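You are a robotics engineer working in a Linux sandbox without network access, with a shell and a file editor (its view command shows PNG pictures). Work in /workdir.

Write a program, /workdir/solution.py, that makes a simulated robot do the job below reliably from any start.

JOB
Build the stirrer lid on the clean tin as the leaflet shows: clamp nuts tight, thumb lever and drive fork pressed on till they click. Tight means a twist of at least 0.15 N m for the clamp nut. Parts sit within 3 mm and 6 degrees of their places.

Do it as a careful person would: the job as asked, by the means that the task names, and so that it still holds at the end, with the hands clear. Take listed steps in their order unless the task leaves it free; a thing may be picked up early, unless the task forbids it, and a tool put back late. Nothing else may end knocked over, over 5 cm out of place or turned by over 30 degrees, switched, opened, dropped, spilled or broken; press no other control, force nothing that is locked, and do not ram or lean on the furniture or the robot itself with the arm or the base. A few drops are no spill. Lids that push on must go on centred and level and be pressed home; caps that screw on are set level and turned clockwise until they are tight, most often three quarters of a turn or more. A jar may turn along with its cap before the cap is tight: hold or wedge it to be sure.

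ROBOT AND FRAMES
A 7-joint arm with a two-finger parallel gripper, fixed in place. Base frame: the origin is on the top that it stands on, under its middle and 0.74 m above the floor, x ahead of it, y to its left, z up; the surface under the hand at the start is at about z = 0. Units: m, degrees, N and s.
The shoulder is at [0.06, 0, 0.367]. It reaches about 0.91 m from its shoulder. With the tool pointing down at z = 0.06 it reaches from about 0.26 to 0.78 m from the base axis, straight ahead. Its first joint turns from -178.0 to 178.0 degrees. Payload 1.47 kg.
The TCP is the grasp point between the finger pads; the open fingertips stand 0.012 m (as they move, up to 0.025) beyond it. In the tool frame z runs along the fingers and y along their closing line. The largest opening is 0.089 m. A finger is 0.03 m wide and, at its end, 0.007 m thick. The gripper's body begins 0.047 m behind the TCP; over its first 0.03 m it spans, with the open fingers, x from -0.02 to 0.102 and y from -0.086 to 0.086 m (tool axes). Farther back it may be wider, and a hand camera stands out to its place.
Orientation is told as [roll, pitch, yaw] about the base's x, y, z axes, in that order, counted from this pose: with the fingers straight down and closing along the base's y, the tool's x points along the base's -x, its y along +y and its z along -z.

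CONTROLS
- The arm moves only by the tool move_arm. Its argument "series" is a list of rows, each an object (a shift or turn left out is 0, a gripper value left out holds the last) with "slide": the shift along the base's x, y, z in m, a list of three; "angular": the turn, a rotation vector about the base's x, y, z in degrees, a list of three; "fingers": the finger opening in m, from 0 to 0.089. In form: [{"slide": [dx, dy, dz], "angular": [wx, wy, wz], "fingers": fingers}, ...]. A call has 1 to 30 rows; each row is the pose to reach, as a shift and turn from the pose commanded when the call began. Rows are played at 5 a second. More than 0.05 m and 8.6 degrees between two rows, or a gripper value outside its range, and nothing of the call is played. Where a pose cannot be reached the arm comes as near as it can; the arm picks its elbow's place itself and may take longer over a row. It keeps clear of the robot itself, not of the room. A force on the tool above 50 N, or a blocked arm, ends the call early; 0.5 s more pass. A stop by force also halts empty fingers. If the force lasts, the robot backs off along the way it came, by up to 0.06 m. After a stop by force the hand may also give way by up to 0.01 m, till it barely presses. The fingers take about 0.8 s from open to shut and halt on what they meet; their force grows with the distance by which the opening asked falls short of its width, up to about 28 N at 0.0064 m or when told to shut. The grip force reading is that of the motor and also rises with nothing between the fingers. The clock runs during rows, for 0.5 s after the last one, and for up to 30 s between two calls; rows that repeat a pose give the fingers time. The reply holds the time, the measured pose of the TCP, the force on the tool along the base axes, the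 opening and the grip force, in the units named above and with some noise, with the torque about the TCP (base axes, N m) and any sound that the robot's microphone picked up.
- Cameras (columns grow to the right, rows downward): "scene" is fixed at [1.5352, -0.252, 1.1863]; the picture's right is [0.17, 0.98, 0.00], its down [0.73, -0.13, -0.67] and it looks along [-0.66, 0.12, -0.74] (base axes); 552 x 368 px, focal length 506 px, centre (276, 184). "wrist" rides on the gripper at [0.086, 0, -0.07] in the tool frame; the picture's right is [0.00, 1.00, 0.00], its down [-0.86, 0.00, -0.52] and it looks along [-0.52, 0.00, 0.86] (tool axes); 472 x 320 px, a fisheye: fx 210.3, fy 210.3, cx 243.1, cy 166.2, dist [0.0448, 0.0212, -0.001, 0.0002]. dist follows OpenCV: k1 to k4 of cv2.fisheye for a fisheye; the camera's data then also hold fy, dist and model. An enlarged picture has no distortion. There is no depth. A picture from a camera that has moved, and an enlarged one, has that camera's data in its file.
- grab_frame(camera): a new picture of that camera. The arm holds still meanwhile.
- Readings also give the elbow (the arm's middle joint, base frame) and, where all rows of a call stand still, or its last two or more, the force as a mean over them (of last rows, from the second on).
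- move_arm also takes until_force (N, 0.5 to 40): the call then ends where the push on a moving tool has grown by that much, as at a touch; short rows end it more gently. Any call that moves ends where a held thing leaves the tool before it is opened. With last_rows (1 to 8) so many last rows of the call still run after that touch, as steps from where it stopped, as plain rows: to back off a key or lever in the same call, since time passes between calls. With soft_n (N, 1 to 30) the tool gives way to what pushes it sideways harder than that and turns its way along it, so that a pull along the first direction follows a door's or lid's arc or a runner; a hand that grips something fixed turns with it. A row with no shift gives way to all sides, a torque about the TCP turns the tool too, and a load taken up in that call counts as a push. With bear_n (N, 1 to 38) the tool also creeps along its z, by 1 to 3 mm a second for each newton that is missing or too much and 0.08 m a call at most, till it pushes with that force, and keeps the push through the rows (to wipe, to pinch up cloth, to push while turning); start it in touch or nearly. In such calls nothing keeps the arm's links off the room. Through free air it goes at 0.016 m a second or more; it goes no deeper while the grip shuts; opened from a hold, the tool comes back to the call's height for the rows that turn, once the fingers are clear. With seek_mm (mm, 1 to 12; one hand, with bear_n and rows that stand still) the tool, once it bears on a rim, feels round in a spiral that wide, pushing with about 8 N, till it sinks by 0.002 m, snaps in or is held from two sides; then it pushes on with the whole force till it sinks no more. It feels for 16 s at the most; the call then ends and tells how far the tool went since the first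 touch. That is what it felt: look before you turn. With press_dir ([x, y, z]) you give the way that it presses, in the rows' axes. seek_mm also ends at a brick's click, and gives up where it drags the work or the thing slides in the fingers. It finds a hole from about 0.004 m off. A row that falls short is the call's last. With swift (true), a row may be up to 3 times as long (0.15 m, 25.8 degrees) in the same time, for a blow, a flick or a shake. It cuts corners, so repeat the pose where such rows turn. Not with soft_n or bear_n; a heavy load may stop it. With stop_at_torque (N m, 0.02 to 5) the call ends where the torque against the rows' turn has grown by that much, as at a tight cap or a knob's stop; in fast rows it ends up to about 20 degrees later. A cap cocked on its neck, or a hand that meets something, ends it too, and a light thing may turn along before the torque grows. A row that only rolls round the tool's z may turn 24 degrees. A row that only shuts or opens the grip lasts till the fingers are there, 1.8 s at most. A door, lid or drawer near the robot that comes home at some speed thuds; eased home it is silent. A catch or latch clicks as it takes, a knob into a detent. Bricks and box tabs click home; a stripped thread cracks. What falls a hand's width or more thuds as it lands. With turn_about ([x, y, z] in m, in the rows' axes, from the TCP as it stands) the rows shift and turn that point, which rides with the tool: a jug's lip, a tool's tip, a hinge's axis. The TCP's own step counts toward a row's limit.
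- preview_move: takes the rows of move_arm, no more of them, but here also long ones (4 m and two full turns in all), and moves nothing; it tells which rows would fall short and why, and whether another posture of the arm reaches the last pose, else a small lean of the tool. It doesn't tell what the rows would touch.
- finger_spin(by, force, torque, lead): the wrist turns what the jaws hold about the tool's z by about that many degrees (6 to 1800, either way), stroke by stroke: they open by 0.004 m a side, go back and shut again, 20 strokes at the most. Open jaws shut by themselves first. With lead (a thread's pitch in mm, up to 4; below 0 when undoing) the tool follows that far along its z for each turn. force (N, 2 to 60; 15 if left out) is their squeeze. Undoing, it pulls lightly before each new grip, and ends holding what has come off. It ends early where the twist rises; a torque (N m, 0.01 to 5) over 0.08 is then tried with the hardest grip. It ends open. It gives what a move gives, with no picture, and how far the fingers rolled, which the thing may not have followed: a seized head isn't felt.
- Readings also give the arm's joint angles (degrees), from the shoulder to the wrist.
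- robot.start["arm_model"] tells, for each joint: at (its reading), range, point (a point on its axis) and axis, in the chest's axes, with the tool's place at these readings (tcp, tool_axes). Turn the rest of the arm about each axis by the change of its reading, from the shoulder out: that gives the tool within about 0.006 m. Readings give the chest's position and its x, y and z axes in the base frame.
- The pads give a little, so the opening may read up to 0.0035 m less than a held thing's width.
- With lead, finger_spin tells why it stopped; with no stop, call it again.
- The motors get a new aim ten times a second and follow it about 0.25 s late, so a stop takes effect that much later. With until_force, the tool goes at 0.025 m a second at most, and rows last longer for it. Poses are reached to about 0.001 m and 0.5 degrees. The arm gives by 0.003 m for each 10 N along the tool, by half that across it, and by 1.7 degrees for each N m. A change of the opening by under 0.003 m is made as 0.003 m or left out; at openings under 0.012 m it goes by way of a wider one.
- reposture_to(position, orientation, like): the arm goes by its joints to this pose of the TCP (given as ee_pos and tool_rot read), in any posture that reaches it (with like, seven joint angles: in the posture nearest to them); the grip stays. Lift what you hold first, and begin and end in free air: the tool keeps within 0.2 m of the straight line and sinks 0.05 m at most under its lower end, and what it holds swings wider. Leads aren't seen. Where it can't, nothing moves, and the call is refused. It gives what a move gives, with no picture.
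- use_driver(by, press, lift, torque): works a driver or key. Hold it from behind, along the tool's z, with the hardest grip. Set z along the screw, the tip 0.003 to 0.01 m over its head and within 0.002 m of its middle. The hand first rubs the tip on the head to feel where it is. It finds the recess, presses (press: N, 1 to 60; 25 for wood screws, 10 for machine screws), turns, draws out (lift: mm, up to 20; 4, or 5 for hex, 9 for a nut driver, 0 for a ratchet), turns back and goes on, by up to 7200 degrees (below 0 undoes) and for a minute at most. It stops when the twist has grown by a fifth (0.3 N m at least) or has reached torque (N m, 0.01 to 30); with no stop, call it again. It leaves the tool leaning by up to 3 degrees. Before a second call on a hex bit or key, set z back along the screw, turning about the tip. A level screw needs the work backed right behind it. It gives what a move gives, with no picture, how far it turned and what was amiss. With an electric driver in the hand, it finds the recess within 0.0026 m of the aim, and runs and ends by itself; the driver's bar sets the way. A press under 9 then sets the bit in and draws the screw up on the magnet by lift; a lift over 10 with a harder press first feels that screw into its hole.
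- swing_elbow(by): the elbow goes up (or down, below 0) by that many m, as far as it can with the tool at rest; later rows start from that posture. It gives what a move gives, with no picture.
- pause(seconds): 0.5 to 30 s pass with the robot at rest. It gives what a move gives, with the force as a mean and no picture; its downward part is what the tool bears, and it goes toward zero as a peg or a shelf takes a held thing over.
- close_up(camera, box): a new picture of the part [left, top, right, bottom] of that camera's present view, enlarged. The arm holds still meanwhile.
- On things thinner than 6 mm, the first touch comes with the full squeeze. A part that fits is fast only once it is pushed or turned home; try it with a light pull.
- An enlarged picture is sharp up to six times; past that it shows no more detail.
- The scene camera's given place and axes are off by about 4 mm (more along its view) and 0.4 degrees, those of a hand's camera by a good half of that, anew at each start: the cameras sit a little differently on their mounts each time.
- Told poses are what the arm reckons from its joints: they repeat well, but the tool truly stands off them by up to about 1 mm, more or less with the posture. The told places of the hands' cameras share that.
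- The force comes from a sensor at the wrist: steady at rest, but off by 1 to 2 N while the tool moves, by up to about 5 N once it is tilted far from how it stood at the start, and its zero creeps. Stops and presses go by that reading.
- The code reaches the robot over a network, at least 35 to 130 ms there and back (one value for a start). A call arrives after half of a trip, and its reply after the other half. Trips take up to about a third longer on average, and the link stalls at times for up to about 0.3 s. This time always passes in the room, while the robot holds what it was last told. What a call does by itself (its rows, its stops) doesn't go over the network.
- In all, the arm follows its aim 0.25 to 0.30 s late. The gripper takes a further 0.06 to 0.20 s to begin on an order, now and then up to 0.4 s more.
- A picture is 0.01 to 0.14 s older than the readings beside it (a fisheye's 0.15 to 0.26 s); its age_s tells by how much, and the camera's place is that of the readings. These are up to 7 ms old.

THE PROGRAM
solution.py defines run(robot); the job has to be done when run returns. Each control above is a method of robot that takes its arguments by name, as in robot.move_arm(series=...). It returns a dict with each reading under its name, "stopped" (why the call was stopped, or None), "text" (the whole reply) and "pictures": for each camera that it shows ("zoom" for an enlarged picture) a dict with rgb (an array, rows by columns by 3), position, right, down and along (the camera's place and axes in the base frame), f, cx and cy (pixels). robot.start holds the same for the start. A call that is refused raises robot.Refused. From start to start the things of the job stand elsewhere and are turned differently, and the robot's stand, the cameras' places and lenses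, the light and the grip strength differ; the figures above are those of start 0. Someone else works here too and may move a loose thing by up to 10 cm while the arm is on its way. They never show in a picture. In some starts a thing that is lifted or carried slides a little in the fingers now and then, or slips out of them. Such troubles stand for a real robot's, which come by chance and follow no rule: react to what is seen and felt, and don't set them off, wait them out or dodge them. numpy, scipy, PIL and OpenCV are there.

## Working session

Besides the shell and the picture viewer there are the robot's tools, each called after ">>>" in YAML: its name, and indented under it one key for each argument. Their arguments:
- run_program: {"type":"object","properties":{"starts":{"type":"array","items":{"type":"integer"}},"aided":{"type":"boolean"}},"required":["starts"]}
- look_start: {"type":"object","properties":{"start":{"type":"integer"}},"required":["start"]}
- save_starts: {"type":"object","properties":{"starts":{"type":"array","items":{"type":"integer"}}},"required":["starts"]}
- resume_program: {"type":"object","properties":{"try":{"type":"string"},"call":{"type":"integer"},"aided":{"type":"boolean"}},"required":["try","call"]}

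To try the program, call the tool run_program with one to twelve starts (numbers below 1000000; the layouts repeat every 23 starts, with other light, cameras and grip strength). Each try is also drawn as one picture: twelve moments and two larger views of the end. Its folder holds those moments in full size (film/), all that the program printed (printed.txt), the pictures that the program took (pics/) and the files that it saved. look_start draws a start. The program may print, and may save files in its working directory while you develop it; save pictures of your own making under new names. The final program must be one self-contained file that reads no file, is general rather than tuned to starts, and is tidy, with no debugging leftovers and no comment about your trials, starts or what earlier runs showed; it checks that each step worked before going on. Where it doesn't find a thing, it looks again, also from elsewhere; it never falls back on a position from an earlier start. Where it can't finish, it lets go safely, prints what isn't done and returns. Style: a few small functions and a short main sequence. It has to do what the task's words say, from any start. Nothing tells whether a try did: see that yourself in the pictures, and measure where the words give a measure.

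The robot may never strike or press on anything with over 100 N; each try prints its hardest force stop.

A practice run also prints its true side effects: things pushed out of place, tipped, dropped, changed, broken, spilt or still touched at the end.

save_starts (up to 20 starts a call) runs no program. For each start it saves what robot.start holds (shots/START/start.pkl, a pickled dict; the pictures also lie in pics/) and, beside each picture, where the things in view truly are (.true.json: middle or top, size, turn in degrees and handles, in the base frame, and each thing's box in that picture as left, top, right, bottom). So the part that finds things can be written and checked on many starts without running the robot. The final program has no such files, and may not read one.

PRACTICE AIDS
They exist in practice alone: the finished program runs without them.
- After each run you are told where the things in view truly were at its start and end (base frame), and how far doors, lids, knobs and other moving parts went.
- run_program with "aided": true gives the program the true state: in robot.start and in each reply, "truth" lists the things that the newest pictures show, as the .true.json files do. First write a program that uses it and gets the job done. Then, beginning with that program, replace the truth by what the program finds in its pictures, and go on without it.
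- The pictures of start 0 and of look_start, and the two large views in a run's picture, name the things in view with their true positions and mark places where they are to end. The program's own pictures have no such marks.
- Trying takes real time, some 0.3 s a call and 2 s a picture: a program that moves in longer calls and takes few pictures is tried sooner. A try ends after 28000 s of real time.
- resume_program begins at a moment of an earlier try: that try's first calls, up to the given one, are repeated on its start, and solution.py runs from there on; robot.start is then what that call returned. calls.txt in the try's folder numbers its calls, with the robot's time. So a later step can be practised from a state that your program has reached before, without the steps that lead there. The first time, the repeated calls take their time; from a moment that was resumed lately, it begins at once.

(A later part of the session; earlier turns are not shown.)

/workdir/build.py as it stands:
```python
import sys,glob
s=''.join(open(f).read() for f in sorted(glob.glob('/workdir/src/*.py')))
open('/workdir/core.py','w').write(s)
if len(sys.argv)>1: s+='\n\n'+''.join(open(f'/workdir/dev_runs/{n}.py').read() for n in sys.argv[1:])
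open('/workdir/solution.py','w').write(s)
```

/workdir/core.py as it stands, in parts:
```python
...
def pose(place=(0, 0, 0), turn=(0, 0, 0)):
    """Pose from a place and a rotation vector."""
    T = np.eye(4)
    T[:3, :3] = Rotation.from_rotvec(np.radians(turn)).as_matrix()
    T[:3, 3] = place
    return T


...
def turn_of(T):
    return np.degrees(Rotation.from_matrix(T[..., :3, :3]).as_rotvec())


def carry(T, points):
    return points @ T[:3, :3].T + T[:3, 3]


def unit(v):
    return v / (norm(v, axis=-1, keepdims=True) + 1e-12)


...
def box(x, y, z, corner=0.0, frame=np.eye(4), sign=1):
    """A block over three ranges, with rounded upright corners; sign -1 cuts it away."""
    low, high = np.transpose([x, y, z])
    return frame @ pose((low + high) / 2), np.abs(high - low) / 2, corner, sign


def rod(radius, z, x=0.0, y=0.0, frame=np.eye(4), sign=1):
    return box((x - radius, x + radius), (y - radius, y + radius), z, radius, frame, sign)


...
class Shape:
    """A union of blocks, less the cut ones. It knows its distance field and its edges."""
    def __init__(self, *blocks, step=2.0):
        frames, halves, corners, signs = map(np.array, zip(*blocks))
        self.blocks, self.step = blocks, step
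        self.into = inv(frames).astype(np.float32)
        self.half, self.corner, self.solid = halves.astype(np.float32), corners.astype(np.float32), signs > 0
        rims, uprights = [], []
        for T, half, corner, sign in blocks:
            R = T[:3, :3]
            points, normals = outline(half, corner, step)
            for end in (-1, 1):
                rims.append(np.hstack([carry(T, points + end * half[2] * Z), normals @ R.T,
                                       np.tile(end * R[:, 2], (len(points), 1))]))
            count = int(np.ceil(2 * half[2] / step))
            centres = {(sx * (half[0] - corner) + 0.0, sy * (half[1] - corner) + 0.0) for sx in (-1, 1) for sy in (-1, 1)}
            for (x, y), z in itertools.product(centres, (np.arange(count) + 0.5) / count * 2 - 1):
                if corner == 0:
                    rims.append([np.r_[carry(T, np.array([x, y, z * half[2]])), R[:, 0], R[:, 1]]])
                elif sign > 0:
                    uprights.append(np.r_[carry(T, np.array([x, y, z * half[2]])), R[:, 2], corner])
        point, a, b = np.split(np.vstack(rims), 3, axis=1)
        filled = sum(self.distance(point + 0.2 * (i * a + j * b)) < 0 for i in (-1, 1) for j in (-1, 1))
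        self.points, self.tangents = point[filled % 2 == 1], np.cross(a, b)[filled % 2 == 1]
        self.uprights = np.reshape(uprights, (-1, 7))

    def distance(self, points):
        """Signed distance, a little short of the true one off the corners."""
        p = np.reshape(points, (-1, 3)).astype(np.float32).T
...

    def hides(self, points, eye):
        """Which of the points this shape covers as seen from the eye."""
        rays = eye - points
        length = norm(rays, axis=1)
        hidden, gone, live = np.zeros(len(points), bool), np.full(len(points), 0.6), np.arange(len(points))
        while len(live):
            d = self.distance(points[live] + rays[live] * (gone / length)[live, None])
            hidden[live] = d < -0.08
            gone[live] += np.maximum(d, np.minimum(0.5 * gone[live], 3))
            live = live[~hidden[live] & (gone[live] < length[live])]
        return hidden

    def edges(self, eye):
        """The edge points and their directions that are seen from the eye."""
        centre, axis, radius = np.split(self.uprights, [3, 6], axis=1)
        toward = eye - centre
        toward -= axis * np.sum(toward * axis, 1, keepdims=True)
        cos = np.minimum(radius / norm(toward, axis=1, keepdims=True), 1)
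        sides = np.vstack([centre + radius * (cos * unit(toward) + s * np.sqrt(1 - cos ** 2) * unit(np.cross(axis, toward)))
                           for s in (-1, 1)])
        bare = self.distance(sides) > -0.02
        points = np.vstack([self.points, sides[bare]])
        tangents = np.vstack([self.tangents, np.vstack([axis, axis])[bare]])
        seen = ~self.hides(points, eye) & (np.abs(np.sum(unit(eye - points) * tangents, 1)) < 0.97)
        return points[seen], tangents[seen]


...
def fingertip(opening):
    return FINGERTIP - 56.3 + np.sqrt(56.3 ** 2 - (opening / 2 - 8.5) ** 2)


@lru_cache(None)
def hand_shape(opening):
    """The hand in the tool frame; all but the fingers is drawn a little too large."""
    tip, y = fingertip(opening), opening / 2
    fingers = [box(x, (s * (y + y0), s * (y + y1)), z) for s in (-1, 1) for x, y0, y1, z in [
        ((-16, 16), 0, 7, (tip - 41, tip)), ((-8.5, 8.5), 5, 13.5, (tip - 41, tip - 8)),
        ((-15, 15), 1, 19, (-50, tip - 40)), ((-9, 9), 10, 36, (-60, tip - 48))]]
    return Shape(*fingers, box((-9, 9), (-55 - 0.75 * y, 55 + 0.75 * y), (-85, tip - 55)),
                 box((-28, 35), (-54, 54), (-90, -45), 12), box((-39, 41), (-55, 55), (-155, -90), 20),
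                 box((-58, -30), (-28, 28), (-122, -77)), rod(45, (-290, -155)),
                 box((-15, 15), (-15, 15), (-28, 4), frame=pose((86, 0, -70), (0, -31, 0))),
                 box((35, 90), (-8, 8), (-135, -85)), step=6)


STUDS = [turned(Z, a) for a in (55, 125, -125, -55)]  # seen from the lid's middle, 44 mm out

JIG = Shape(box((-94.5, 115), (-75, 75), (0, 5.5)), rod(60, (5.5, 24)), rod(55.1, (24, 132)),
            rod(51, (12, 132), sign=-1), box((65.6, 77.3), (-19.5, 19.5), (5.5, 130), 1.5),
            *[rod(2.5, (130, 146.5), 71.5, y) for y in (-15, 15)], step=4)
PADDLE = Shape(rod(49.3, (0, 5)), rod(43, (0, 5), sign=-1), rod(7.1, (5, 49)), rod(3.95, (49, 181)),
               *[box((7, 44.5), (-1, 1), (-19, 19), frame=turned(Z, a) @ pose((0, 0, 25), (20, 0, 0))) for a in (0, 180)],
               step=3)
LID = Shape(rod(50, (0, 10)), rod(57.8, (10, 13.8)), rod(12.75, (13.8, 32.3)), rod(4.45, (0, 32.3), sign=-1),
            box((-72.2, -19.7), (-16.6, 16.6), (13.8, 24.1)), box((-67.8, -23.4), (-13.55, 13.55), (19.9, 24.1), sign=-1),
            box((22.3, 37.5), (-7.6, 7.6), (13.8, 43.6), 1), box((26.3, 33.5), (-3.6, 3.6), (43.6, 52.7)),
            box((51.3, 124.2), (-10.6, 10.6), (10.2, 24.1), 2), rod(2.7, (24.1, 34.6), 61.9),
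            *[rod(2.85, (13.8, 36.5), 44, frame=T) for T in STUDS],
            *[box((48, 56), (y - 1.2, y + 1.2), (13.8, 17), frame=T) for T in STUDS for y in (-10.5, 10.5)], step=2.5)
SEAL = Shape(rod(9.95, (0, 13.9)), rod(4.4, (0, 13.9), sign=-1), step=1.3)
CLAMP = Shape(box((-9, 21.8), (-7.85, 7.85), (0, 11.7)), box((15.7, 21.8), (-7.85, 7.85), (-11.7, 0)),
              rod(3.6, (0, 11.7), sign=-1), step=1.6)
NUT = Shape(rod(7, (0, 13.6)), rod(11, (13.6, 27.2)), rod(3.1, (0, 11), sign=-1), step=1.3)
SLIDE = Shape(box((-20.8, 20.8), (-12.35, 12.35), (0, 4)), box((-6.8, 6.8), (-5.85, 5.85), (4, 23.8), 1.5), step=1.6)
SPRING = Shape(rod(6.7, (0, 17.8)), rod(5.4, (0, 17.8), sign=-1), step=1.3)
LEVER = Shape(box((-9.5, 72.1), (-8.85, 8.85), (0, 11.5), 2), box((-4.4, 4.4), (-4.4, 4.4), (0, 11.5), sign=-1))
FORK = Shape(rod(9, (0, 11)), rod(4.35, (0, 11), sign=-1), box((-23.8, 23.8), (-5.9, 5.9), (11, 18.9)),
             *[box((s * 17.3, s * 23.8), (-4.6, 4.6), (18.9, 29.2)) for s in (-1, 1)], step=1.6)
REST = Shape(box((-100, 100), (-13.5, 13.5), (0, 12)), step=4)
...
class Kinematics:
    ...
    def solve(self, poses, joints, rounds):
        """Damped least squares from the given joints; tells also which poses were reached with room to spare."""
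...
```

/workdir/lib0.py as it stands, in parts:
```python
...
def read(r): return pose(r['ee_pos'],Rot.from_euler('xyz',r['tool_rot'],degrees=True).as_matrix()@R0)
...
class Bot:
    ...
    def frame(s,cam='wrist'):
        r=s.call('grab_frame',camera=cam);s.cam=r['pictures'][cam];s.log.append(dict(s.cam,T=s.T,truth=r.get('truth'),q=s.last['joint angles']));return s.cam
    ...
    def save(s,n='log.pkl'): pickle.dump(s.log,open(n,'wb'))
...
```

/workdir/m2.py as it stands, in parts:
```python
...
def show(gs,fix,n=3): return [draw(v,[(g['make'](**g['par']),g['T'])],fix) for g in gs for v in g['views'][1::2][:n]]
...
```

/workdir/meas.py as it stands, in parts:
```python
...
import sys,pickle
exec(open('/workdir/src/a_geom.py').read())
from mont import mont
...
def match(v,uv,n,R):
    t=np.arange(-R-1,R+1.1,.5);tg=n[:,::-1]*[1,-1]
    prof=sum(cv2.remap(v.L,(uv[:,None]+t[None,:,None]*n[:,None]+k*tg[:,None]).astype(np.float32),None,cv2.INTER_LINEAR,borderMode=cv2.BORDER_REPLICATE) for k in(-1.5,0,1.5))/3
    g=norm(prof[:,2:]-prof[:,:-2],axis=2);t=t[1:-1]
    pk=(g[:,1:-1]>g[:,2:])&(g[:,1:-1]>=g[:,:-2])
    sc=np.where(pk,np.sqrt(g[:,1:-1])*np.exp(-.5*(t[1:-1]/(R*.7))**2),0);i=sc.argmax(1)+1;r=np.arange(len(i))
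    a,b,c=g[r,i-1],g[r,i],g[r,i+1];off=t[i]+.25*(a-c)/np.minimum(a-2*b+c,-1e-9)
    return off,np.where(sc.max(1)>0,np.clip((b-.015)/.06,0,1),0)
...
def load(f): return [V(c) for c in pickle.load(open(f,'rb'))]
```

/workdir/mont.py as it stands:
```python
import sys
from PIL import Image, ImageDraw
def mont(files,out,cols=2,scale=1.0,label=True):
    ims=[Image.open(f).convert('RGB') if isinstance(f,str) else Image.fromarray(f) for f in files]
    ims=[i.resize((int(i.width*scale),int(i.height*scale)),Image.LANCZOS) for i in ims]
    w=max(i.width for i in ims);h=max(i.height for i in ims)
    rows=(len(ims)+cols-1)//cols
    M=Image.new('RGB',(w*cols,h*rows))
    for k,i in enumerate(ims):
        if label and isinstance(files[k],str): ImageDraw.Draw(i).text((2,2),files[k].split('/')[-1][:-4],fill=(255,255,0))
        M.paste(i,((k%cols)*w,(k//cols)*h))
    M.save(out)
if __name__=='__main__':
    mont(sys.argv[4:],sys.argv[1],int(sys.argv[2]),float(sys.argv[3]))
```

```bash
cd /workdir && cat > devlib.py <<'E'
import pickle,json,glob,time,sys
import numpy as np
from mont import mont
def rgb(logim,g=.8): return (255*np.clip((np.exp(np.nan_to_num(logim.astype(np.float32)))-12)/255,0,1)**g).astype(np.uint8)
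NAMES={'stirrer paddle':'paddle','stirrer lid':'lid','shaft seal':'seal','rim clamp':'clamp','pouring slide':'slide','lever spring':'spring','clamp nut':'nut','thumb lever':'lever','drive fork':'fork','clamp rest':'rest','leaflet':'leaflet'}
def truth(s):
    L=[]
    for f in sorted(glob.glob(f'/workdir/shots/{s}/pics/*.true.json')):
        for t in json.load(open(f))['things']:
            if not any(t['centre']==u['centre'] for u in L): L.append(t)
    return [(NAMES.get(t['name'],t['name']),np.array(t['centre'])*1000,t['yaw']) for t in L]
E
python -c "
from devlib import *
L=pickle.load(open('runs/008_start1/over.pkl','rb'))
a=pickle.load(open('runs/008_start1/leaf.pkl','rb'))
mont([rgb(a[0]) for a in L],'tmp/o.png',3,.62)
from PIL import Image
Image.fromarray(rgb(a[0])).save('tmp/leaf.png')
"
```

```text
(no output)
```

View /workdir/tmp/o.png

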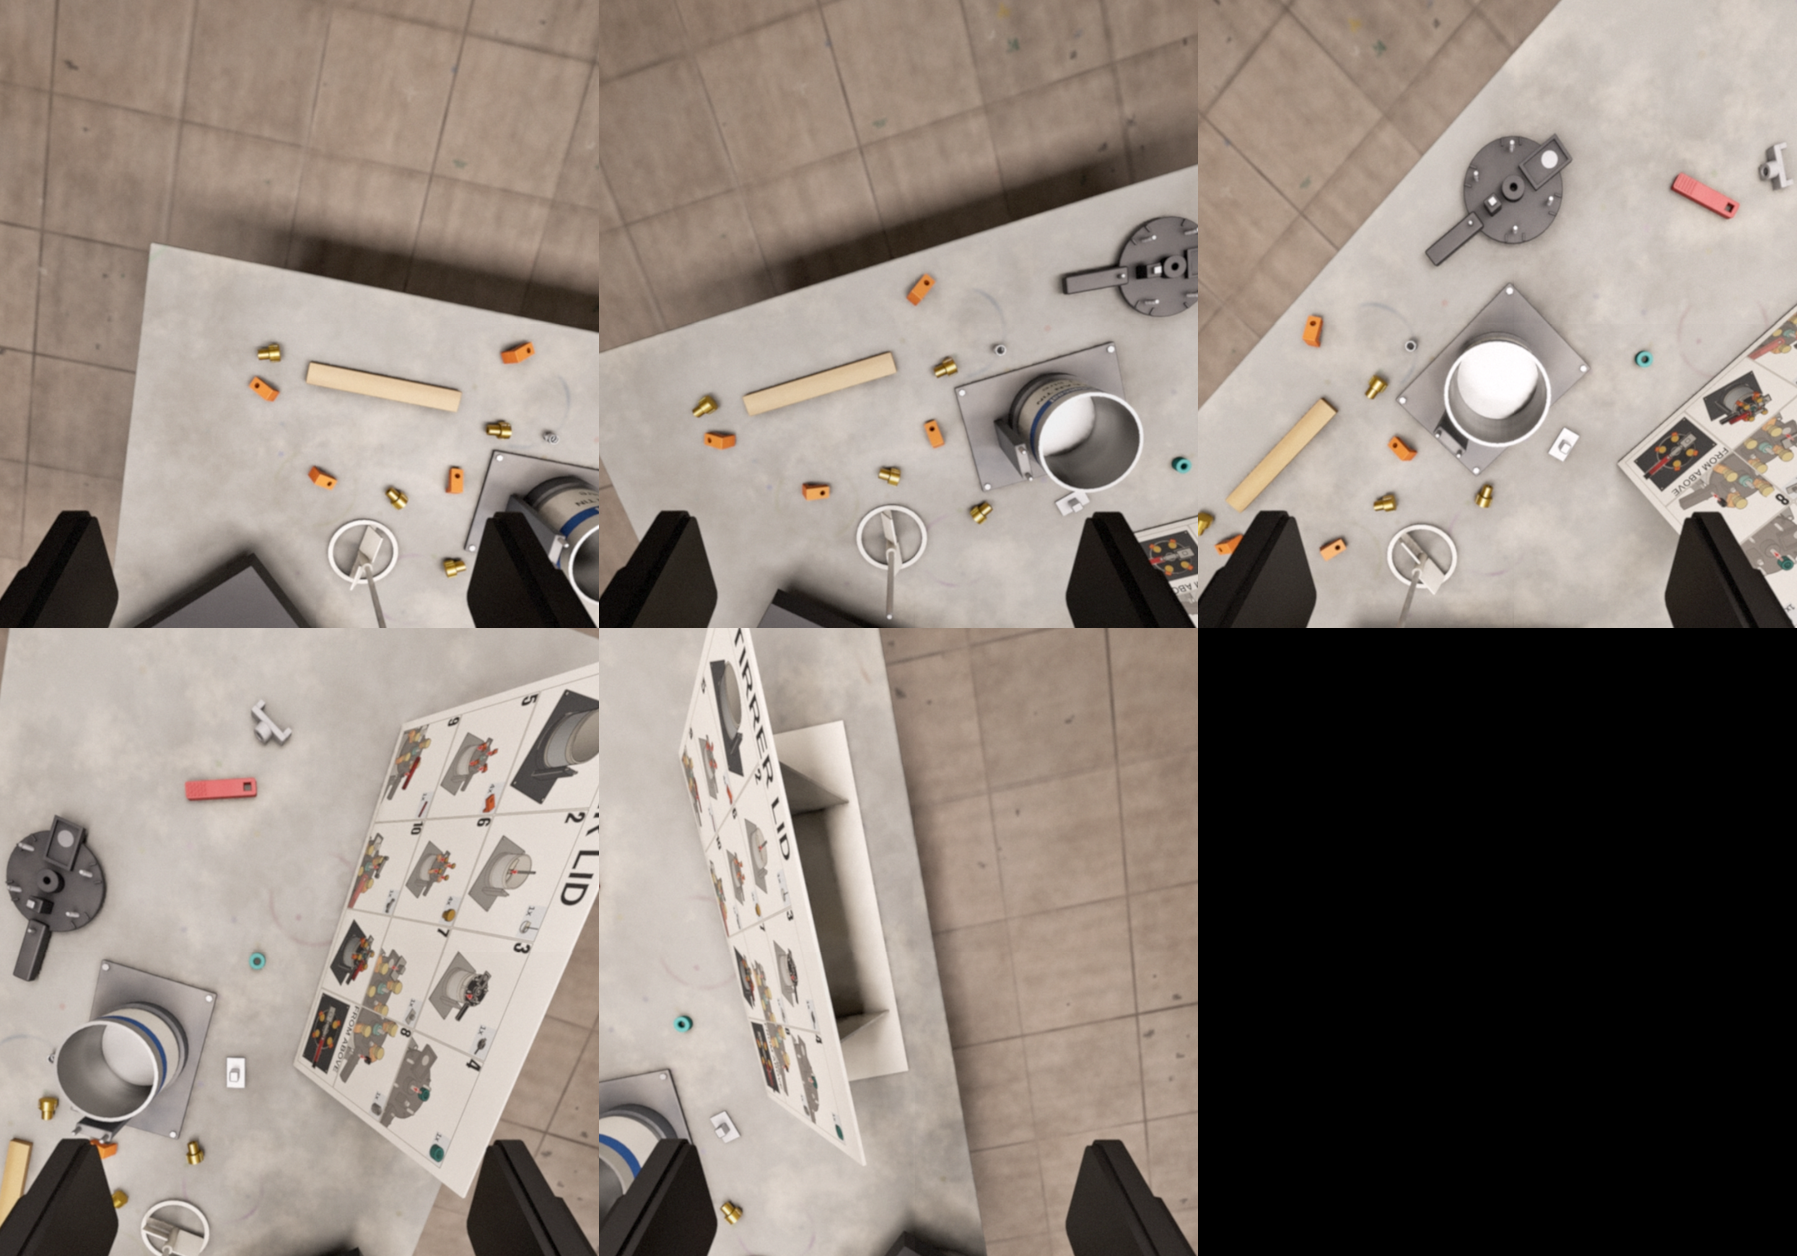

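View /workdir/tmp/leaf.png

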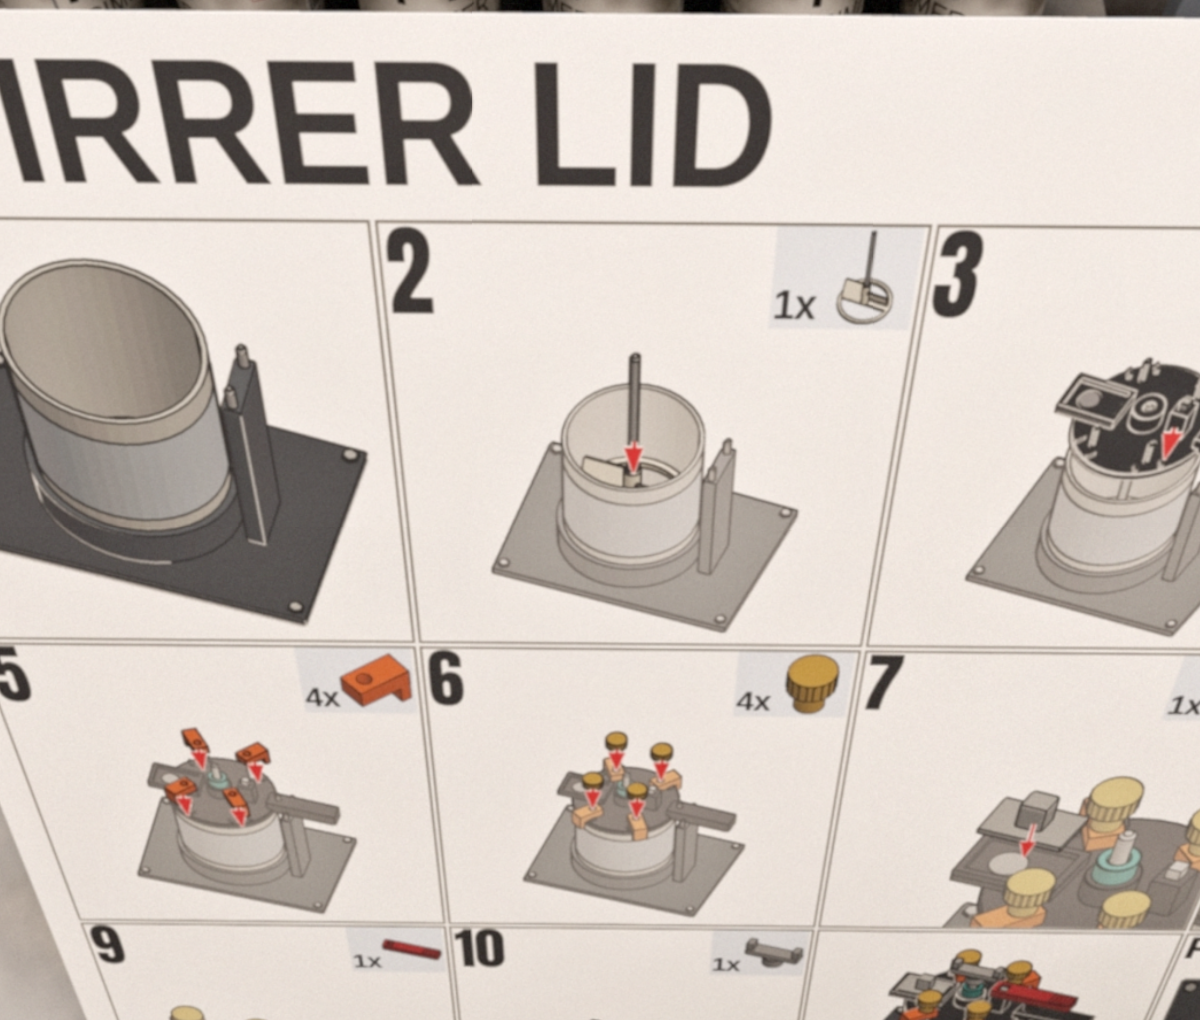

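```bash
cd /workdir && cat > tmp/t.py <<'E'
from devlib import *
from core import *
L=pickle.load(open('runs/008_start1/over.pkl','rb'))
fix=pose((1.8,-1.6,-2.6),(-.29,-.13,-.13))
def ray(k,u,v):
    a=L[k];T=a[1]@fix;d=np.r_[(np.array([u,v])/.62-a[4])/a[3],1];return T[:3,3],unit(T[:3,:3]@d)
def onz(k,u,v,z=0):
    o,d=ray(k,u,v);return o+d*(z-o[2])/d[2]
def tri(*R):
    A=sum(np.eye(3)-np.outer(d,d) for o,d in R);b=sum((np.eye(3)-np.outer(d,d))@o for o,d in R);return np.linalg.solve(A,b)
F=inv(pose((460,-379,0),(0,0,135)))
for n,p in [('bl',onz(3,405,94)),('br',onz(3,293,439)),('br',onz(2,420,465)),('tr',tri(ray(3,464,569),ray(4,266,537))),('bb',onz(4,244,93)),('bb',onz(4,308,442)),('bl',onz(4,80,124)),('rib',onz(4,249,174)),('rib',onz(4,288,383))]:print(n,carry(F,p).round(1))
print('slab',tri(ray(0,252,553),ray(1,179,590)), tri(ray(0,255,568),ray(1,181,603)))
mont([rgb(pickle.load(open(f'runs/008_start{s}/over.pkl','rb'))[k][0][760:],.5) for s,k in [(1,0),(1,1),(11,0),(11,1),(10,4),(10,3)]],'tmp/o.png',2,.9)
mont([f for s in (1,10,11,5) for f in glob.glob(f'shots/{s}/pics/*scene.png')],'tmp/o2.png',2,1.6)
E
PYTHONPATH=. python tmp/t.py
```

```text
Traceback (most recent call last):
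  File "/workdir/tmp/t.py", line 2, in <module>
    from core import *
  File "/workdir/core.py", line 5, in <module>
    import cv2
ModuleNotFoundError: No module named 'cv2'
```

View /workdir/tmp/o2.png

```text
The path /workdir/tmp/o2.png does not exist. Please provide a valid path.
```

```bash
cd /workdir && echo $PYTHONPATH; cat > py <<'E'
#!/bin/bash
cd /workdir; PYTHONPATH=$PYTHONPATH:/workdir OMP_NUM_THREADS=1 OPENBLAS_NUM_THREADS=1 exec python "$@"
E
chmod +x py; ./py tmp/t.py
```

```text
bl [-215.   -93.4    0. ]
br [212.8 -96.9   0. ]
br [210.3 -94.5  -0. ]
tr [209.9  53.8 262.8]
bb [-209.7   97.4    0. ]
bb [209.8  92.7   0. ]
bl [-214.8  -95.7    0. ]
rib [-126.   85.    0.]
rib [126.7  81.9   0. ]
slab [133.52694424 214.47466333  63.23803218] [134.8404145  205.66334211  87.91467138]
```

View /workdir/tmp/o2.png

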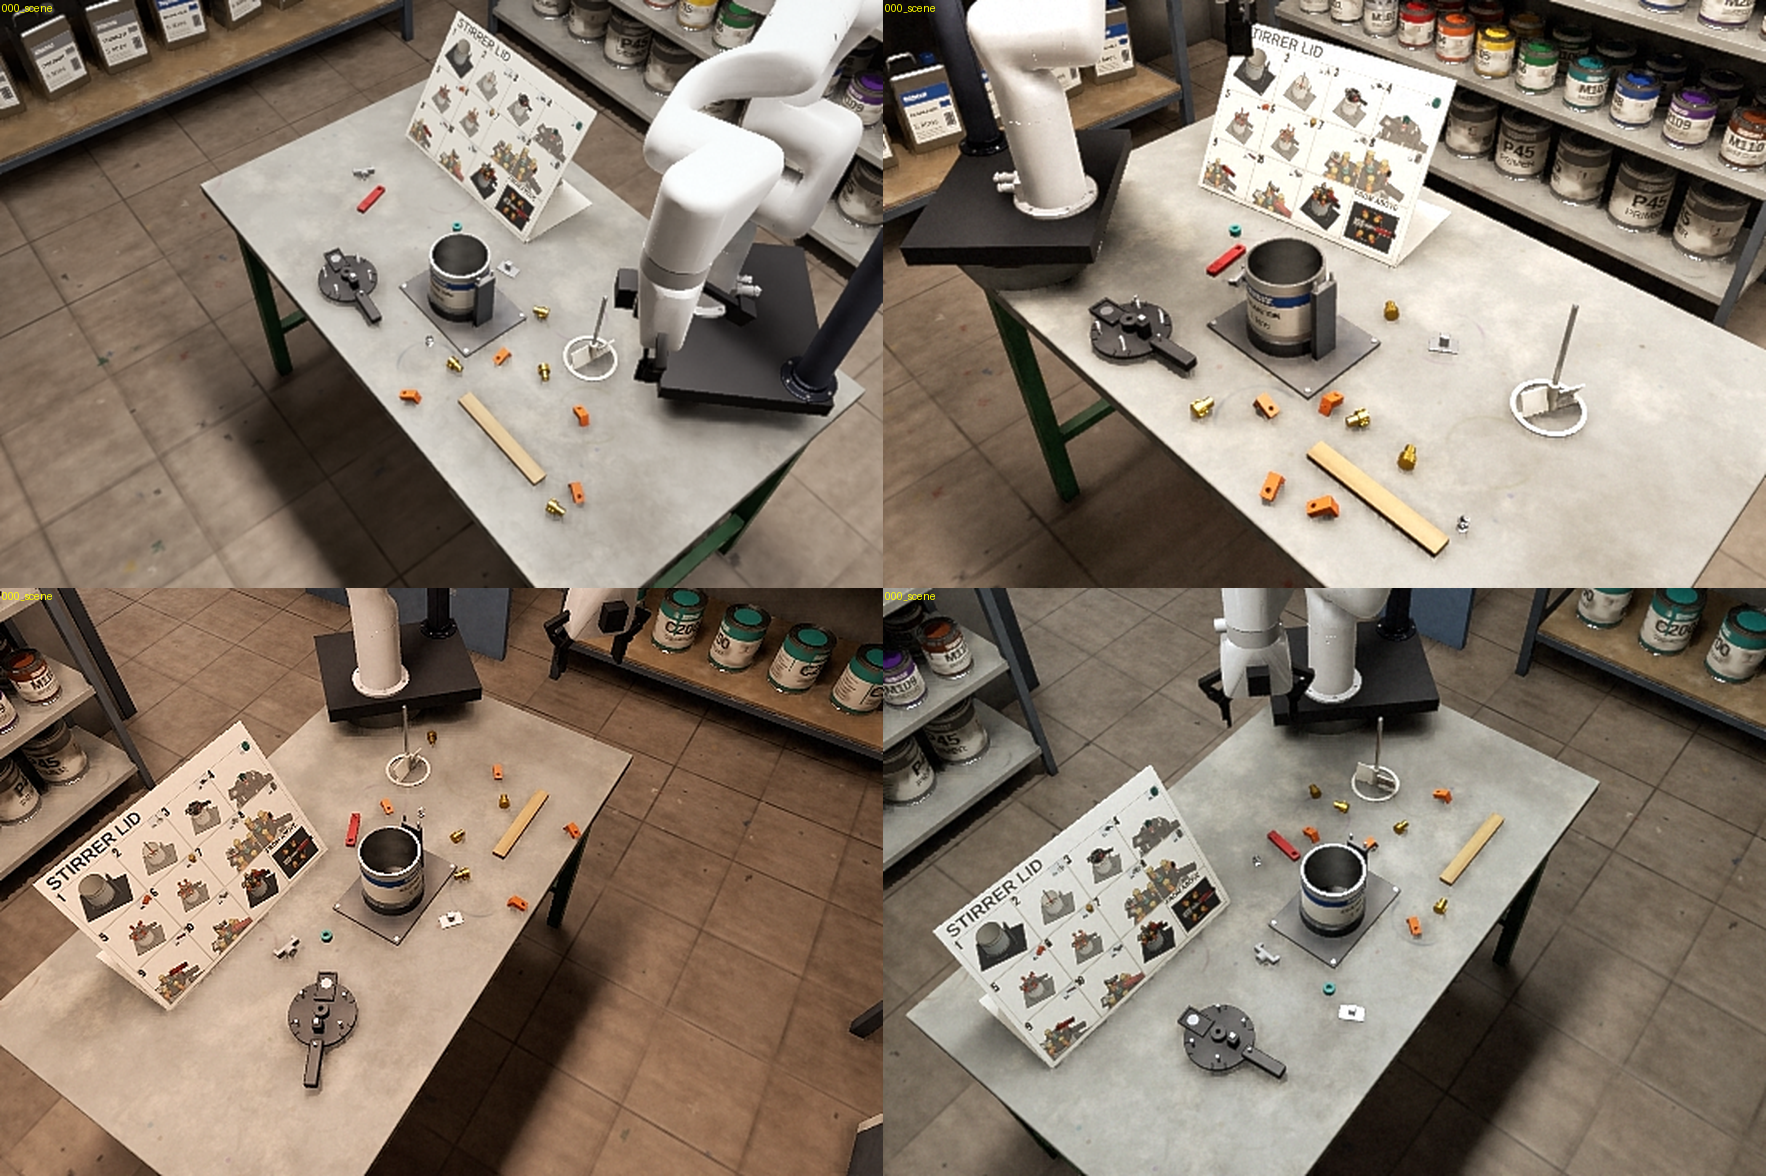

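```bash
cd /workdir && cat > tmp/t.py <<'E'
from devlib import *
from core import *
def onz(s,u,v,z):
    c=pickle.load(open(f'shots/{s}/start.pkl','rb'))['pictures']['scene'];R=np.array([c['right'],c['down'],c['along']]).T
    d=R@[(u/1.6-c['cx'])/c['f'],(v/1.6-c['cy'])/c['f'],1];o=np.array(c['position'])*1000;return (o+d*(z-o[2])/d[2]).round()
for u,v in [(328,708),(481,685),(314,637),(461,618),(438,630),(381,682)]:print(onz(11,u,v-588,100))
for u,v in [(660,388),(832,402),(808,380)]:print(onz(1,u,v,100))
for u,v in [(903,248),(1097,250),(1130,130),(985,140),(1056,200)]:print(onz(10,u-883,v,100))
print(onz(1,660,398,75),onz(11,330,721-588,75))
E
./py tmp/t.py
```

```text
[ 129. -129.  100.]
[128. 213. 100.]
[-133. -130.  100.]
[-130.  231.  100.]
[-94. 165. 100.]
[ 68.  -2. 100.]
[139. 211. 100.]
[-135.  199.  100.]
[-103.  161.  100.]
[-137. -134.  100.]
[ 146. -143.  100.]
[133. 212. 100.]
[-116.  180.  100.]
[ 55. -12. 100.]
[134. 213.  75.] [ 142. -130.   75.]
```

```bash
cd /workdir && python - <<'E'
s=open('src/a_geom.py').read()
a=s.index('    def hides(');b=s.index('    def edges(')
s=s[:a]+'''    def free_way(self, points, ends):
        """How far one gets from each point toward its end before entering the shape; infinite if all the way."""
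        length = norm(ends - points, axis=1)
        rays, gone = (ends - points) / length[:, None], np.full(len(points), 0.6)
        hit, live = np.zeros(len(points), bool), np.arange(len(points))
        while len(live):
            d = self.distance(points[live] + rays[live] * gone[live, None])
            hit[live] = d < -0.08
            gone[live] += np.where(d < -0.08, d, np.maximum(d, np.minimum(0.5 * gone[live], 2)))
            live = live[~hit[live] & (gone[live] < length[live])]
        return np.where(hit, gone, np.inf)

    def hides(self, points, eye):
        return np.isfinite(self.free_way(points, eye))

'''+s[b:]
s=s.replace('''        self.uprights = np.reshape(uprights, (-1, 7))
''','''        self.uprights = np.reshape(uprights, (-1, 7))
        self.middle = (self.points.min(0) + self.points.max(0)) / 2
        self.radius = norm(self.points - self.middle, axis=1).max()
''')
open('src/a_geom.py','w').write(s)
s=open('src/b_models.py').read()
a=s.index('@lru_cache(None)\ndef hand_shape');b=s.index('STUDS =')
s=s[:a]+'''@lru_cache(None)
def finger_shape(opening):
    """The fingers and their links in the tool frame."""
    tip, y = fingertip(opening), opening / 2
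    fingers = [box(x, (s * (y + y0), s * (y + y1)), z) for s in (-1, 1) for x, y0, y1, z in [
        ((-16, 16), 0, 7, (tip - 41, tip)), ((-8.5, 8.5), 5, 13.5, (tip - 41, tip - 8)),
        ((-15, 15), 1, 19, (-50, tip - 40)), ((-9, 9), 10, 36, (-60, tip - 48))]]
    return Shape(*fingers, box((-9, 9), (-55 - 0.75 * y, 55 + 0.75 * y), (-85, tip - 55)), step=6)


PALM = Shape(box((-28, 35), (-54, 54), (-90, -45), 12), box((-39, 41), (-55, 55), (-155, -90), 20),
             box((-58, -30), (-28, 28), (-122, -77)), rod(45, (-290, -155)), box((35, 90), (-8, 8), (-135, -85)),
             box((-15, 15), (-15, 15), (-28, 4), frame=pose((86, 0, -70), (0, -31, 0))), step=8)
STAND = Shape(box((-137, 137), (-137, 213), (0, 100)), step=10)
'''+s[b:]
s+='''LEAFLET = Shape(box((-210, 210), (-96, 96), (0, 1.5)),
                box((-210, 210), (0, 3), (0, 304), frame=pose((0, -96, 1.5), (-29.6, 0, 0))), step=8)


@dataclass(eq=False)
class Kind:
    """A sort of thing. The rests are the turns in which it can lie on the table, the usual one first."""
    name: str
    shape: Shape
    tint: tuple  # how much redder than green, and greener than blue, it looks beside the table
    rests: list = field(default_factory=lambda: [(0, 0, 0)])
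    fold: int = 1  # how often in a turn about its z it looks the same
    count: int = 1

    def __post_init__(self):
        turns = [pose(turn=turn) for turn in self.rests]
        spans = [carry(T, self.shape.points) for T in turns]
        self.rests = [pose(-(p.min(0) + p.max(0) * (1, 1, 0)) * (0.5, 0.5, 1)) @ T for T, p in zip(turns, spans)]


ROUND = 24
GREY = (0, 0)
jig_kind = Kind("jig", JIG, GREY)
jig_kind.rests = [np.eye(4)]
KINDS = {kind.name: kind for kind in [
    jig_kind,
    Kind("leaflet", LEAFLET, GREY),
    Kind("lid", LID, GREY),
    Kind("clamp rest", REST, (0.15, 0.3), fold=2),
    Kind("paddle", PADDLE, GREY, fold=2),
    Kind("lever", LEVER, (0.9, 0)),
    Kind("seal", SEAL, (-0.9, 0), fold=ROUND),
    Kind("clamp", CLAMP, (0.6, 0.7), [(0, -26, 0)], count=4),
    Kind("nut", NUT, (0.2, 0.9), [(0, -90, 0)], ROUND, 4),
    Kind("slide", SLIDE, GREY, fold=2),
    Kind("fork", FORK, GREY, [(100.5, 0, 0)], 2),
    Kind("spring", SPRING, GREY, fold=ROUND)]}


@dataclass(eq=False)
class Thing:
    kind: Kind
    pose: np.ndarray
    score: float = 0.0  # how well it matched the pictures

    @property
    def middle(self):
        return carry(self.pose, self.kind.shape.middle)

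    def hides(self, points, eye):
        back = inv(self.pose)
        return self.kind.shape.hides(carry(back, points), carry(back, eye))
'''
open('src/b_models.py','w').write(s)
E
cat > src/c_vision.py <<'E'


# ---------------------------------------------------------------- seeing

class Picture:
    """A flat picture from the hand camera; it holds the logarithms of the colours."""

    def __init__(self, image, told, mount, focal, centre, tool, opening):
        self.told, self.mount, self.focal, self.centre = told, mount, focal, centre
        self.tool, self.opening, self.maps = tool, opening, {}
        self.raw = cv2.GaussianBlur(image, (0, 0), 0.8)
        grey = self.raw.mean(2, keepdims=True)
        self.image = grey + 1.5 * (self.raw - grey)

    @property
    def pose(self):
        return self.told @ self.mount

    @property
    def eye(self):
        return self.pose[:3, 3]

    def project(self, points):
        seen = carry(inv(self.pose), points)
        return seen[..., :2] / np.maximum(seen[..., 2:], 1) * self.focal + self.centre

    def sample(self, pixels):
        """The colours at a table of pixels; not a number outside."""
        return cv2.remap(self.image, pixels.astype(np.float32), None, cv2.INTER_LINEAR, borderValue=(np.nan,) * 3)

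    def shows(self, points, others=()):
        """Which points lie in the picture, with neither the fingers nor other things in front."""
        pixels, back, eye = self.project(points), inv(self.tool), self.eye
        shown = ((pixels > 3) & (pixels < np.subtract(self.image.shape[1::-1], 4))).all(1)
        shown[shown] = ~finger_shape(round(self.opening)).hides(carry(back, points[shown]), carry(back, eye))
        for other in others:
            near = shown & (norm(np.cross(unit(points - eye), other.middle - eye), axis=1) < other.kind.shape.radius)
            if near.any():
                shown[near] = ~other.hides(points[near], eye)
        return shown

    def edge_maps(self, shrink):
        """At a smaller scale: how clear an edge lies at each pixel in each of eight directions, and the tints."""
        if shrink not in self.maps:
            image, raw = (cv2.resize(a, None, fx=1 / shrink, fy=1 / shrink, interpolation=cv2.INTER_AREA)
                          for a in (self.image, self.raw))
            dy, dx = np.nan_to_num(np.gradient(image, axis=(0, 1)))
            xx, xy, yy = (cv2.GaussianBlur((a * b).mean(2), (0, 0), 0.8) for a, b in [(dx, dx), (dx, dy), (dy, dy)])
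            maps = [np.maximum((xx - yy) * np.cos(a) + 2 * xy * np.sin(a), 0) / (xx + yy + 0.014 ** 2)
                    for a in np.arange(8, dtype=np.float32) * np.pi / 4]
            maps = np.array([cv2.GaussianBlur(m * m, (0, 0), 0.8) for m in maps])
            tints = np.nan_to_num(-np.diff(raw, axis=2))
            plain = np.float32(xx + yy < 0.01 ** 2)[..., None] * (norm(tints, axis=2, keepdims=True) < 0.5) + 1e-4
            table = cv2.blur(tints * plain, (81, 81)) / cv2.blur(plain, (81, 81))[..., None]
            self.maps[shrink] = maps, tints - table
        return self.maps[shrink]

    def find_edges(self, points, tangents, reach):
        """For edge points: the way across each, how far that way an edge is seen, how clear it is, and a pixel's size."""
        across, pixels = unit(np.cross(points - self.eye, tangents)), self.project(points)
        normal, along = (self.project(points + 0.01 * way) - pixels for way in (across, tangents))
        size = 0.01 / (norm(normal, axis=1) + 1e-9)
        reach = max(2, reach / np.median(size))
        steps = np.arange(-2 * round(reach) - 3, 2 * round(reach) + 4) / 2
        lines = pixels[:, None] + steps[:, None] * unit(normal)[:, None]
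        profile = sum(self.sample(lines + k * unit(along)[:, None]) for k in (-1.5, 0, 1.5)) / 3
        slope = np.nan_to_num(norm(profile[:, 2:] - profile[:, :-2], axis=2))
        before, here, after, steps = slope[:, :-2], slope[:, 1:-1], slope[:, 2:], steps[2:-2]
        merit = np.sqrt(here) * np.exp(-(steps / reach) ** 2) * (here > after) * (here >= before)
        best = np.arange(len(points)), merit.argmax(1)
        shift = steps[best[1]] + 0.25 * (before - after)[best] / np.minimum((before - 2 * here + after)[best], -1e-9)
        clear = np.clip((here[best] - 0.015) / 0.06, 0, 1) * (merit[best] > 0)
        return across, np.where(clear > 0, shift, 0) * size, clear, size


def seen_edges(thing, picture, others):
    """The thing's edge points and directions, in its own frame, that the picture should show."""
    points, tangents = thing.kind.shape.edges(carry(inv(thing.pose), picture.eye))
    shown = picture.shows(carry(thing.pose, points), [other for other in others if other is not thing])
    return points[shown], tangents[shown]


ON_TABLE = (20, 20, 0.5, 0.2, 0.2, 20)


def fit(thing, pictures, others, reach, spread=ON_TABLE, axes=np.eye(3), mount_spread=(0,) * 6):
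    """Moves the thing till its edges lie on those in the pictures, and scores the match from 0 to 1.

    The spreads tell how far the thing (along and about the axes) and the camera may be from where they are thought."""
    stiffness = 0.3 / (np.r_[spread, mount_spread] + 1e-4) ** 2
    start, middle, mount, change = thing.pose, thing.middle, pictures[0].mount.copy(), np.zeros(12)
    for turn, reach in enumerate(np.geomspace(reach, 0.6, 7)):
        if turn in (0, 3):
            views = [(picture, *seen_edges(thing, picture, others)) for picture in pictures]
            views = [view for view in views if len(view[1]) > 10]
        H, g, marks = np.diag(stiffness), -stiffness * change, []
        for picture, points, tangents in views:
            points, R = carry(thing.pose, points), picture.pose[:3, :3]
            across, shift, clear, size = picture.find_edges(points, tangents @ thing.pose[:3, :3].T, reach)
            J = np.hstack([across @ axes, np.radians(np.cross(points - thing.middle, across)) @ axes,
                           -across @ R, -np.radians(np.cross(points - picture.eye, across)) @ R])
            weight = clear / (1 + (shift / np.maximum(0.4 * reach, 0.8 * size)) ** 2) ** 2 / np.maximum(size / 0.4, 1) ** 2
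            H, g = H + J.T @ (J * weight[:, None]), g + J.T @ (weight * shift)
            marks.append(clear * np.exp(-0.5 * (shift / np.maximum(0.35, 0.8 * size)) ** 2))
        change += np.linalg.solve(H, g)
        thing.pose = pose(middle + axes @ change[:3], axes @ change[3:6]) @ pose(-middle) @ start
        pictures[0].mount[:] = mount @ pose(change[6:9], change[9:])
    thing.score = sum(map(np.sum, marks)) / (sum(map(len, marks)) + 10)
    return thing.score


@lru_cache(None)
def sketch(kind, direction):
    """Some of the edges that are seen from a direction, which is given in whole numbers."""
    points, tangents = kind.shape.edges(kind.shape.middle + unit(np.array(direction)) * max(300, 4 * kind.shape.radius))
    some = np.random.default_rng(0).permutation(len(points))[:90]
    return points[some], tangents[some]


def sweep(kind, rest, spots, picture, shrink):
    """For each of some neighbouring spots and each turn on the table, how well the picture's edges match."""
    maps, back, spot = picture.edge_maps(shrink)[0], inv(picture.pose), spots.mean(0)
    shifts, scores = np.float32((spots - spot) @ back[:3, :3].T).T[..., None], []
    yaws = np.arange(0, 360 / (kind.fold if abs(rest[2, 2]) > 0.99 else 1), 7.5)
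    for yaw in yaws:
        T = pose(spot, Z * yaw) @ rest
        toward = unit(carry(inv(T), picture.eye) - kind.shape.middle)
        points, tangents = sketch(kind, tuple(np.round(4 * toward)))
        along = picture.project(carry(T, points + tangents)) - picture.project(carry(T, points))
        direction = np.round(np.arctan2(along[:, 1], along[:, 0]) / np.pi * 8 + 4).astype(int) % 8
        x, y, z = shifts + np.float32(carry(back @ T, points)).T[:, None]
        u, v = ((a * (picture.focal / shrink) / np.maximum(z, 1) + np.float32((c + 0.5) / shrink)).astype(int)
                for a, c in zip((x, y), picture.centre))
        inside = (u >= 0) & (u < maps.shape[2]) & (v >= 0) & (v < maps.shape[1])
        marks = maps[direction, v * inside, u * inside] * inside
        scores.append((marks.sum(1) + 0.15 * (~inside).sum(1)) / len(points))
    return yaws, np.transpose(scores)


def guesses(kind, rest, pictures, others, area, count):
    """The likeliest poses of such a thing at rest within an area, given by its corners, on a level."""
    low, high = np.array(area, float)
    girth = norm(carry(rest, kind.shape.points)[:, :2], axis=1).max()
    step = max(2, girth / 13)
    spots = np.stack(np.meshgrid(*map(np.arange, low[:2], high[:2], (step, step)), low[2]), -1).reshape(-1, 3)
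    middles = spots + Z * min(carry(rest, kind.shape.middle)[2], 25)
    found = []
    for picture in pictures:
        scale = picture.focal / norm((low + high) / 2 - picture.eye)
        shrink = max(1, round(step * scale / 2.6))
        maps, tints = picture.edge_maps(shrink)
        window = (2 * round(girth * scale / shrink) + 1,) * 2
        busy = cv2.blur(maps.max(0), window) > 0.1
        alien = cv2.blur(norm(tints - kind.tint, axis=2), (3, 3))
        alien = cv2.erode(alien, np.ones((window[0] // 2, window[1] // 2))) / (0.25 + 0.3 * norm(kind.tint))
        u, v = ((picture.project(middles) + 0.5) / shrink).astype(int).T
        likely = (u >= 0) & (u < busy.shape[1]) & (v >= 0) & (v < busy.shape[0])
        likely[likely] = (busy & (alien < 1))[v[likely], u[likely]]
        likely[likely] = picture.shows(middles[likely], others)
        here = spots[likely]
        cells = np.floor(here[:, :2] / max(60, 2 * girth)) @ (1000, 1)
        for cell in np.unique(cells):
            group = here[cells == cell]
            yaws, scores = sweep(kind, rest, group, picture, shrink)
            for index in np.argsort(-scores, None)[:40]:
                spot, yaw = np.unravel_index(index, scores.shape)
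                found.append((scores[spot, yaw], group[spot], yaws[yaw]))
    best = []
    for _, spot, yaw in sorted(found, key=lambda guess: -guess[0]):
        if len(best) < count and all(norm(spot - s) > 3 * step or abs((yaw - y + 180) % 360 - 180) > 25 for s, y in best):
            best.append((spot, yaw))
    return [pose(spot, Z * yaw) @ rest for spot, yaw in best], step


def search(kind, pictures, others, area, count, rests):
    """Up to so many things of a kind in the area, the best matches first."""
    trials, found = [], []
    for rest in rests:
        poses, step = guesses(kind, rest, pictures, others, area, 4 + 6 * count)
        for T in poses:
            trials.append(Thing(kind, T))
            fit(trials[-1], pictures, others, 1.5 * step)
    for thing in sorted(trials, key=lambda trial: -trial.score):
        if len(found) < count and not any(overlap(thing, other) for other in [*found, *others]):
            found.append(thing)
    return found


def overlap(thing, other):
    """Whether two things would lie in each other."""
    return any(np.mean(a.kind.shape.distance(carry(inv(a.pose) @ b.pose, b.kind.shape.points)) < -1.5) > 0.05
               for a, b in [(thing, other), (other, thing)]) or norm(thing.middle - other.middle) < 10
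E
cat >> devlib.py <<'E'
import cv2
def load_over(s):
    import core
    mount=np.eye(4)
    return [core.Picture(a[0].astype(np.float32),a[1],mount,*a[3:]) for a in pickle.load(open(f'/workdir/runs/008_start{s}/over.pkl','rb'))]
def draw(p,things,k=1,g=.8,col=(0,255,0)):
    import core
    im=cv2.resize(rgb(p.raw,g),None,fx=k,fy=k,interpolation=cv2.INTER_CUBIC)
    for t in things:
        P,_=core.seen_edges(t,p,things)
        for u in (p.project(core.carry(t.pose,P))+.5)*k-.5: cv2.circle(im,tuple(np.round(u*16).astype(int)),10,col,-1,cv2.LINE_AA,4)
    return im
def yaw(T): return np.degrees(np.arctan2(T[1,0],T[0,0]))
E
cat > tmp/t.py <<'E'
from devlib import *
from core import *
for s in map(int,sys.argv[1:]):
    P=load_over(s);things=[];tr=truth(s);out=[];t0=time.time()
    for name,kind in KINDS.items():
        t=time.time()
        f=search(kind,P,things,[(100,-750,0),(980,650,0)],kind.count+1,kind.rests[:1])
        line=f'{name} {time.time()-t:.1f}s'
        for th in f:
            d=min([norm(c[:2]-th.middle[:2]) for n,c,y in tr if n==name.split()[-1]] or [-1])
            line+=f' | {th.score:.2f} d{d:.0f}'
        print(line)
        things+=f[:kind.count]
        if name=='jig':
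            fit(things[0],P,[],4,(20,20,.3,.1,.1,20),mount_spread=(3,3,3,.3,.3,.3));print(P[0].mount[:3,3].round(1),turn_of(P[0].mount).round(2),things[0].pose[:3,3].round(1),round(things[0].score,2))
    mont([draw(p,things) for p in P[1:4]],'tmp/o.png',3,.66)
E
python build.py && ./py tmp/t.py 1
```

```text
jig 5.2s | 0.38 d-1 | 0.25 d-1
[ 1.5 -5.1 -1.8] [-0.47 -0.1  -0.11] [496.7   1.1  -2.5] 0.53
leaflet 2.0s | 0.45 d-1 | 0.35 d-1
lid 6.8s | 0.50 d2 | 0.14 d456
clamp rest 2.8s | 0.63 d1 | 0.58 d731
paddle 8.8s | 0.59 d0 | 0.23 d10
lever 2.0s | 0.59 d2 | 0.27 d187
seal 0.9s | 0.51 d2 | 0.16 d356
clamp 3.7s | 0.57 d2 | 0.54 d1 | 0.48 d2 | 0.44 d3 | 0.31 d78
nut 3.3s | 0.42 d2 | 0.33 d4 | 0.27 d108 | 0.27 d8 | 0.26 d249
slide 15.1s | 0.49 d2 | 0.37 d245
fork 25.5s | 0.33 d2 | 0.30 d660
spring 2.5s | 0.40 d2 | 0.35 d222/workdir/core.py:127: RuntimeWarning: divide by zero encountered in divide
  cos = np.minimum(radius / norm(toward, axis=1, keepdims=True), 1)
```

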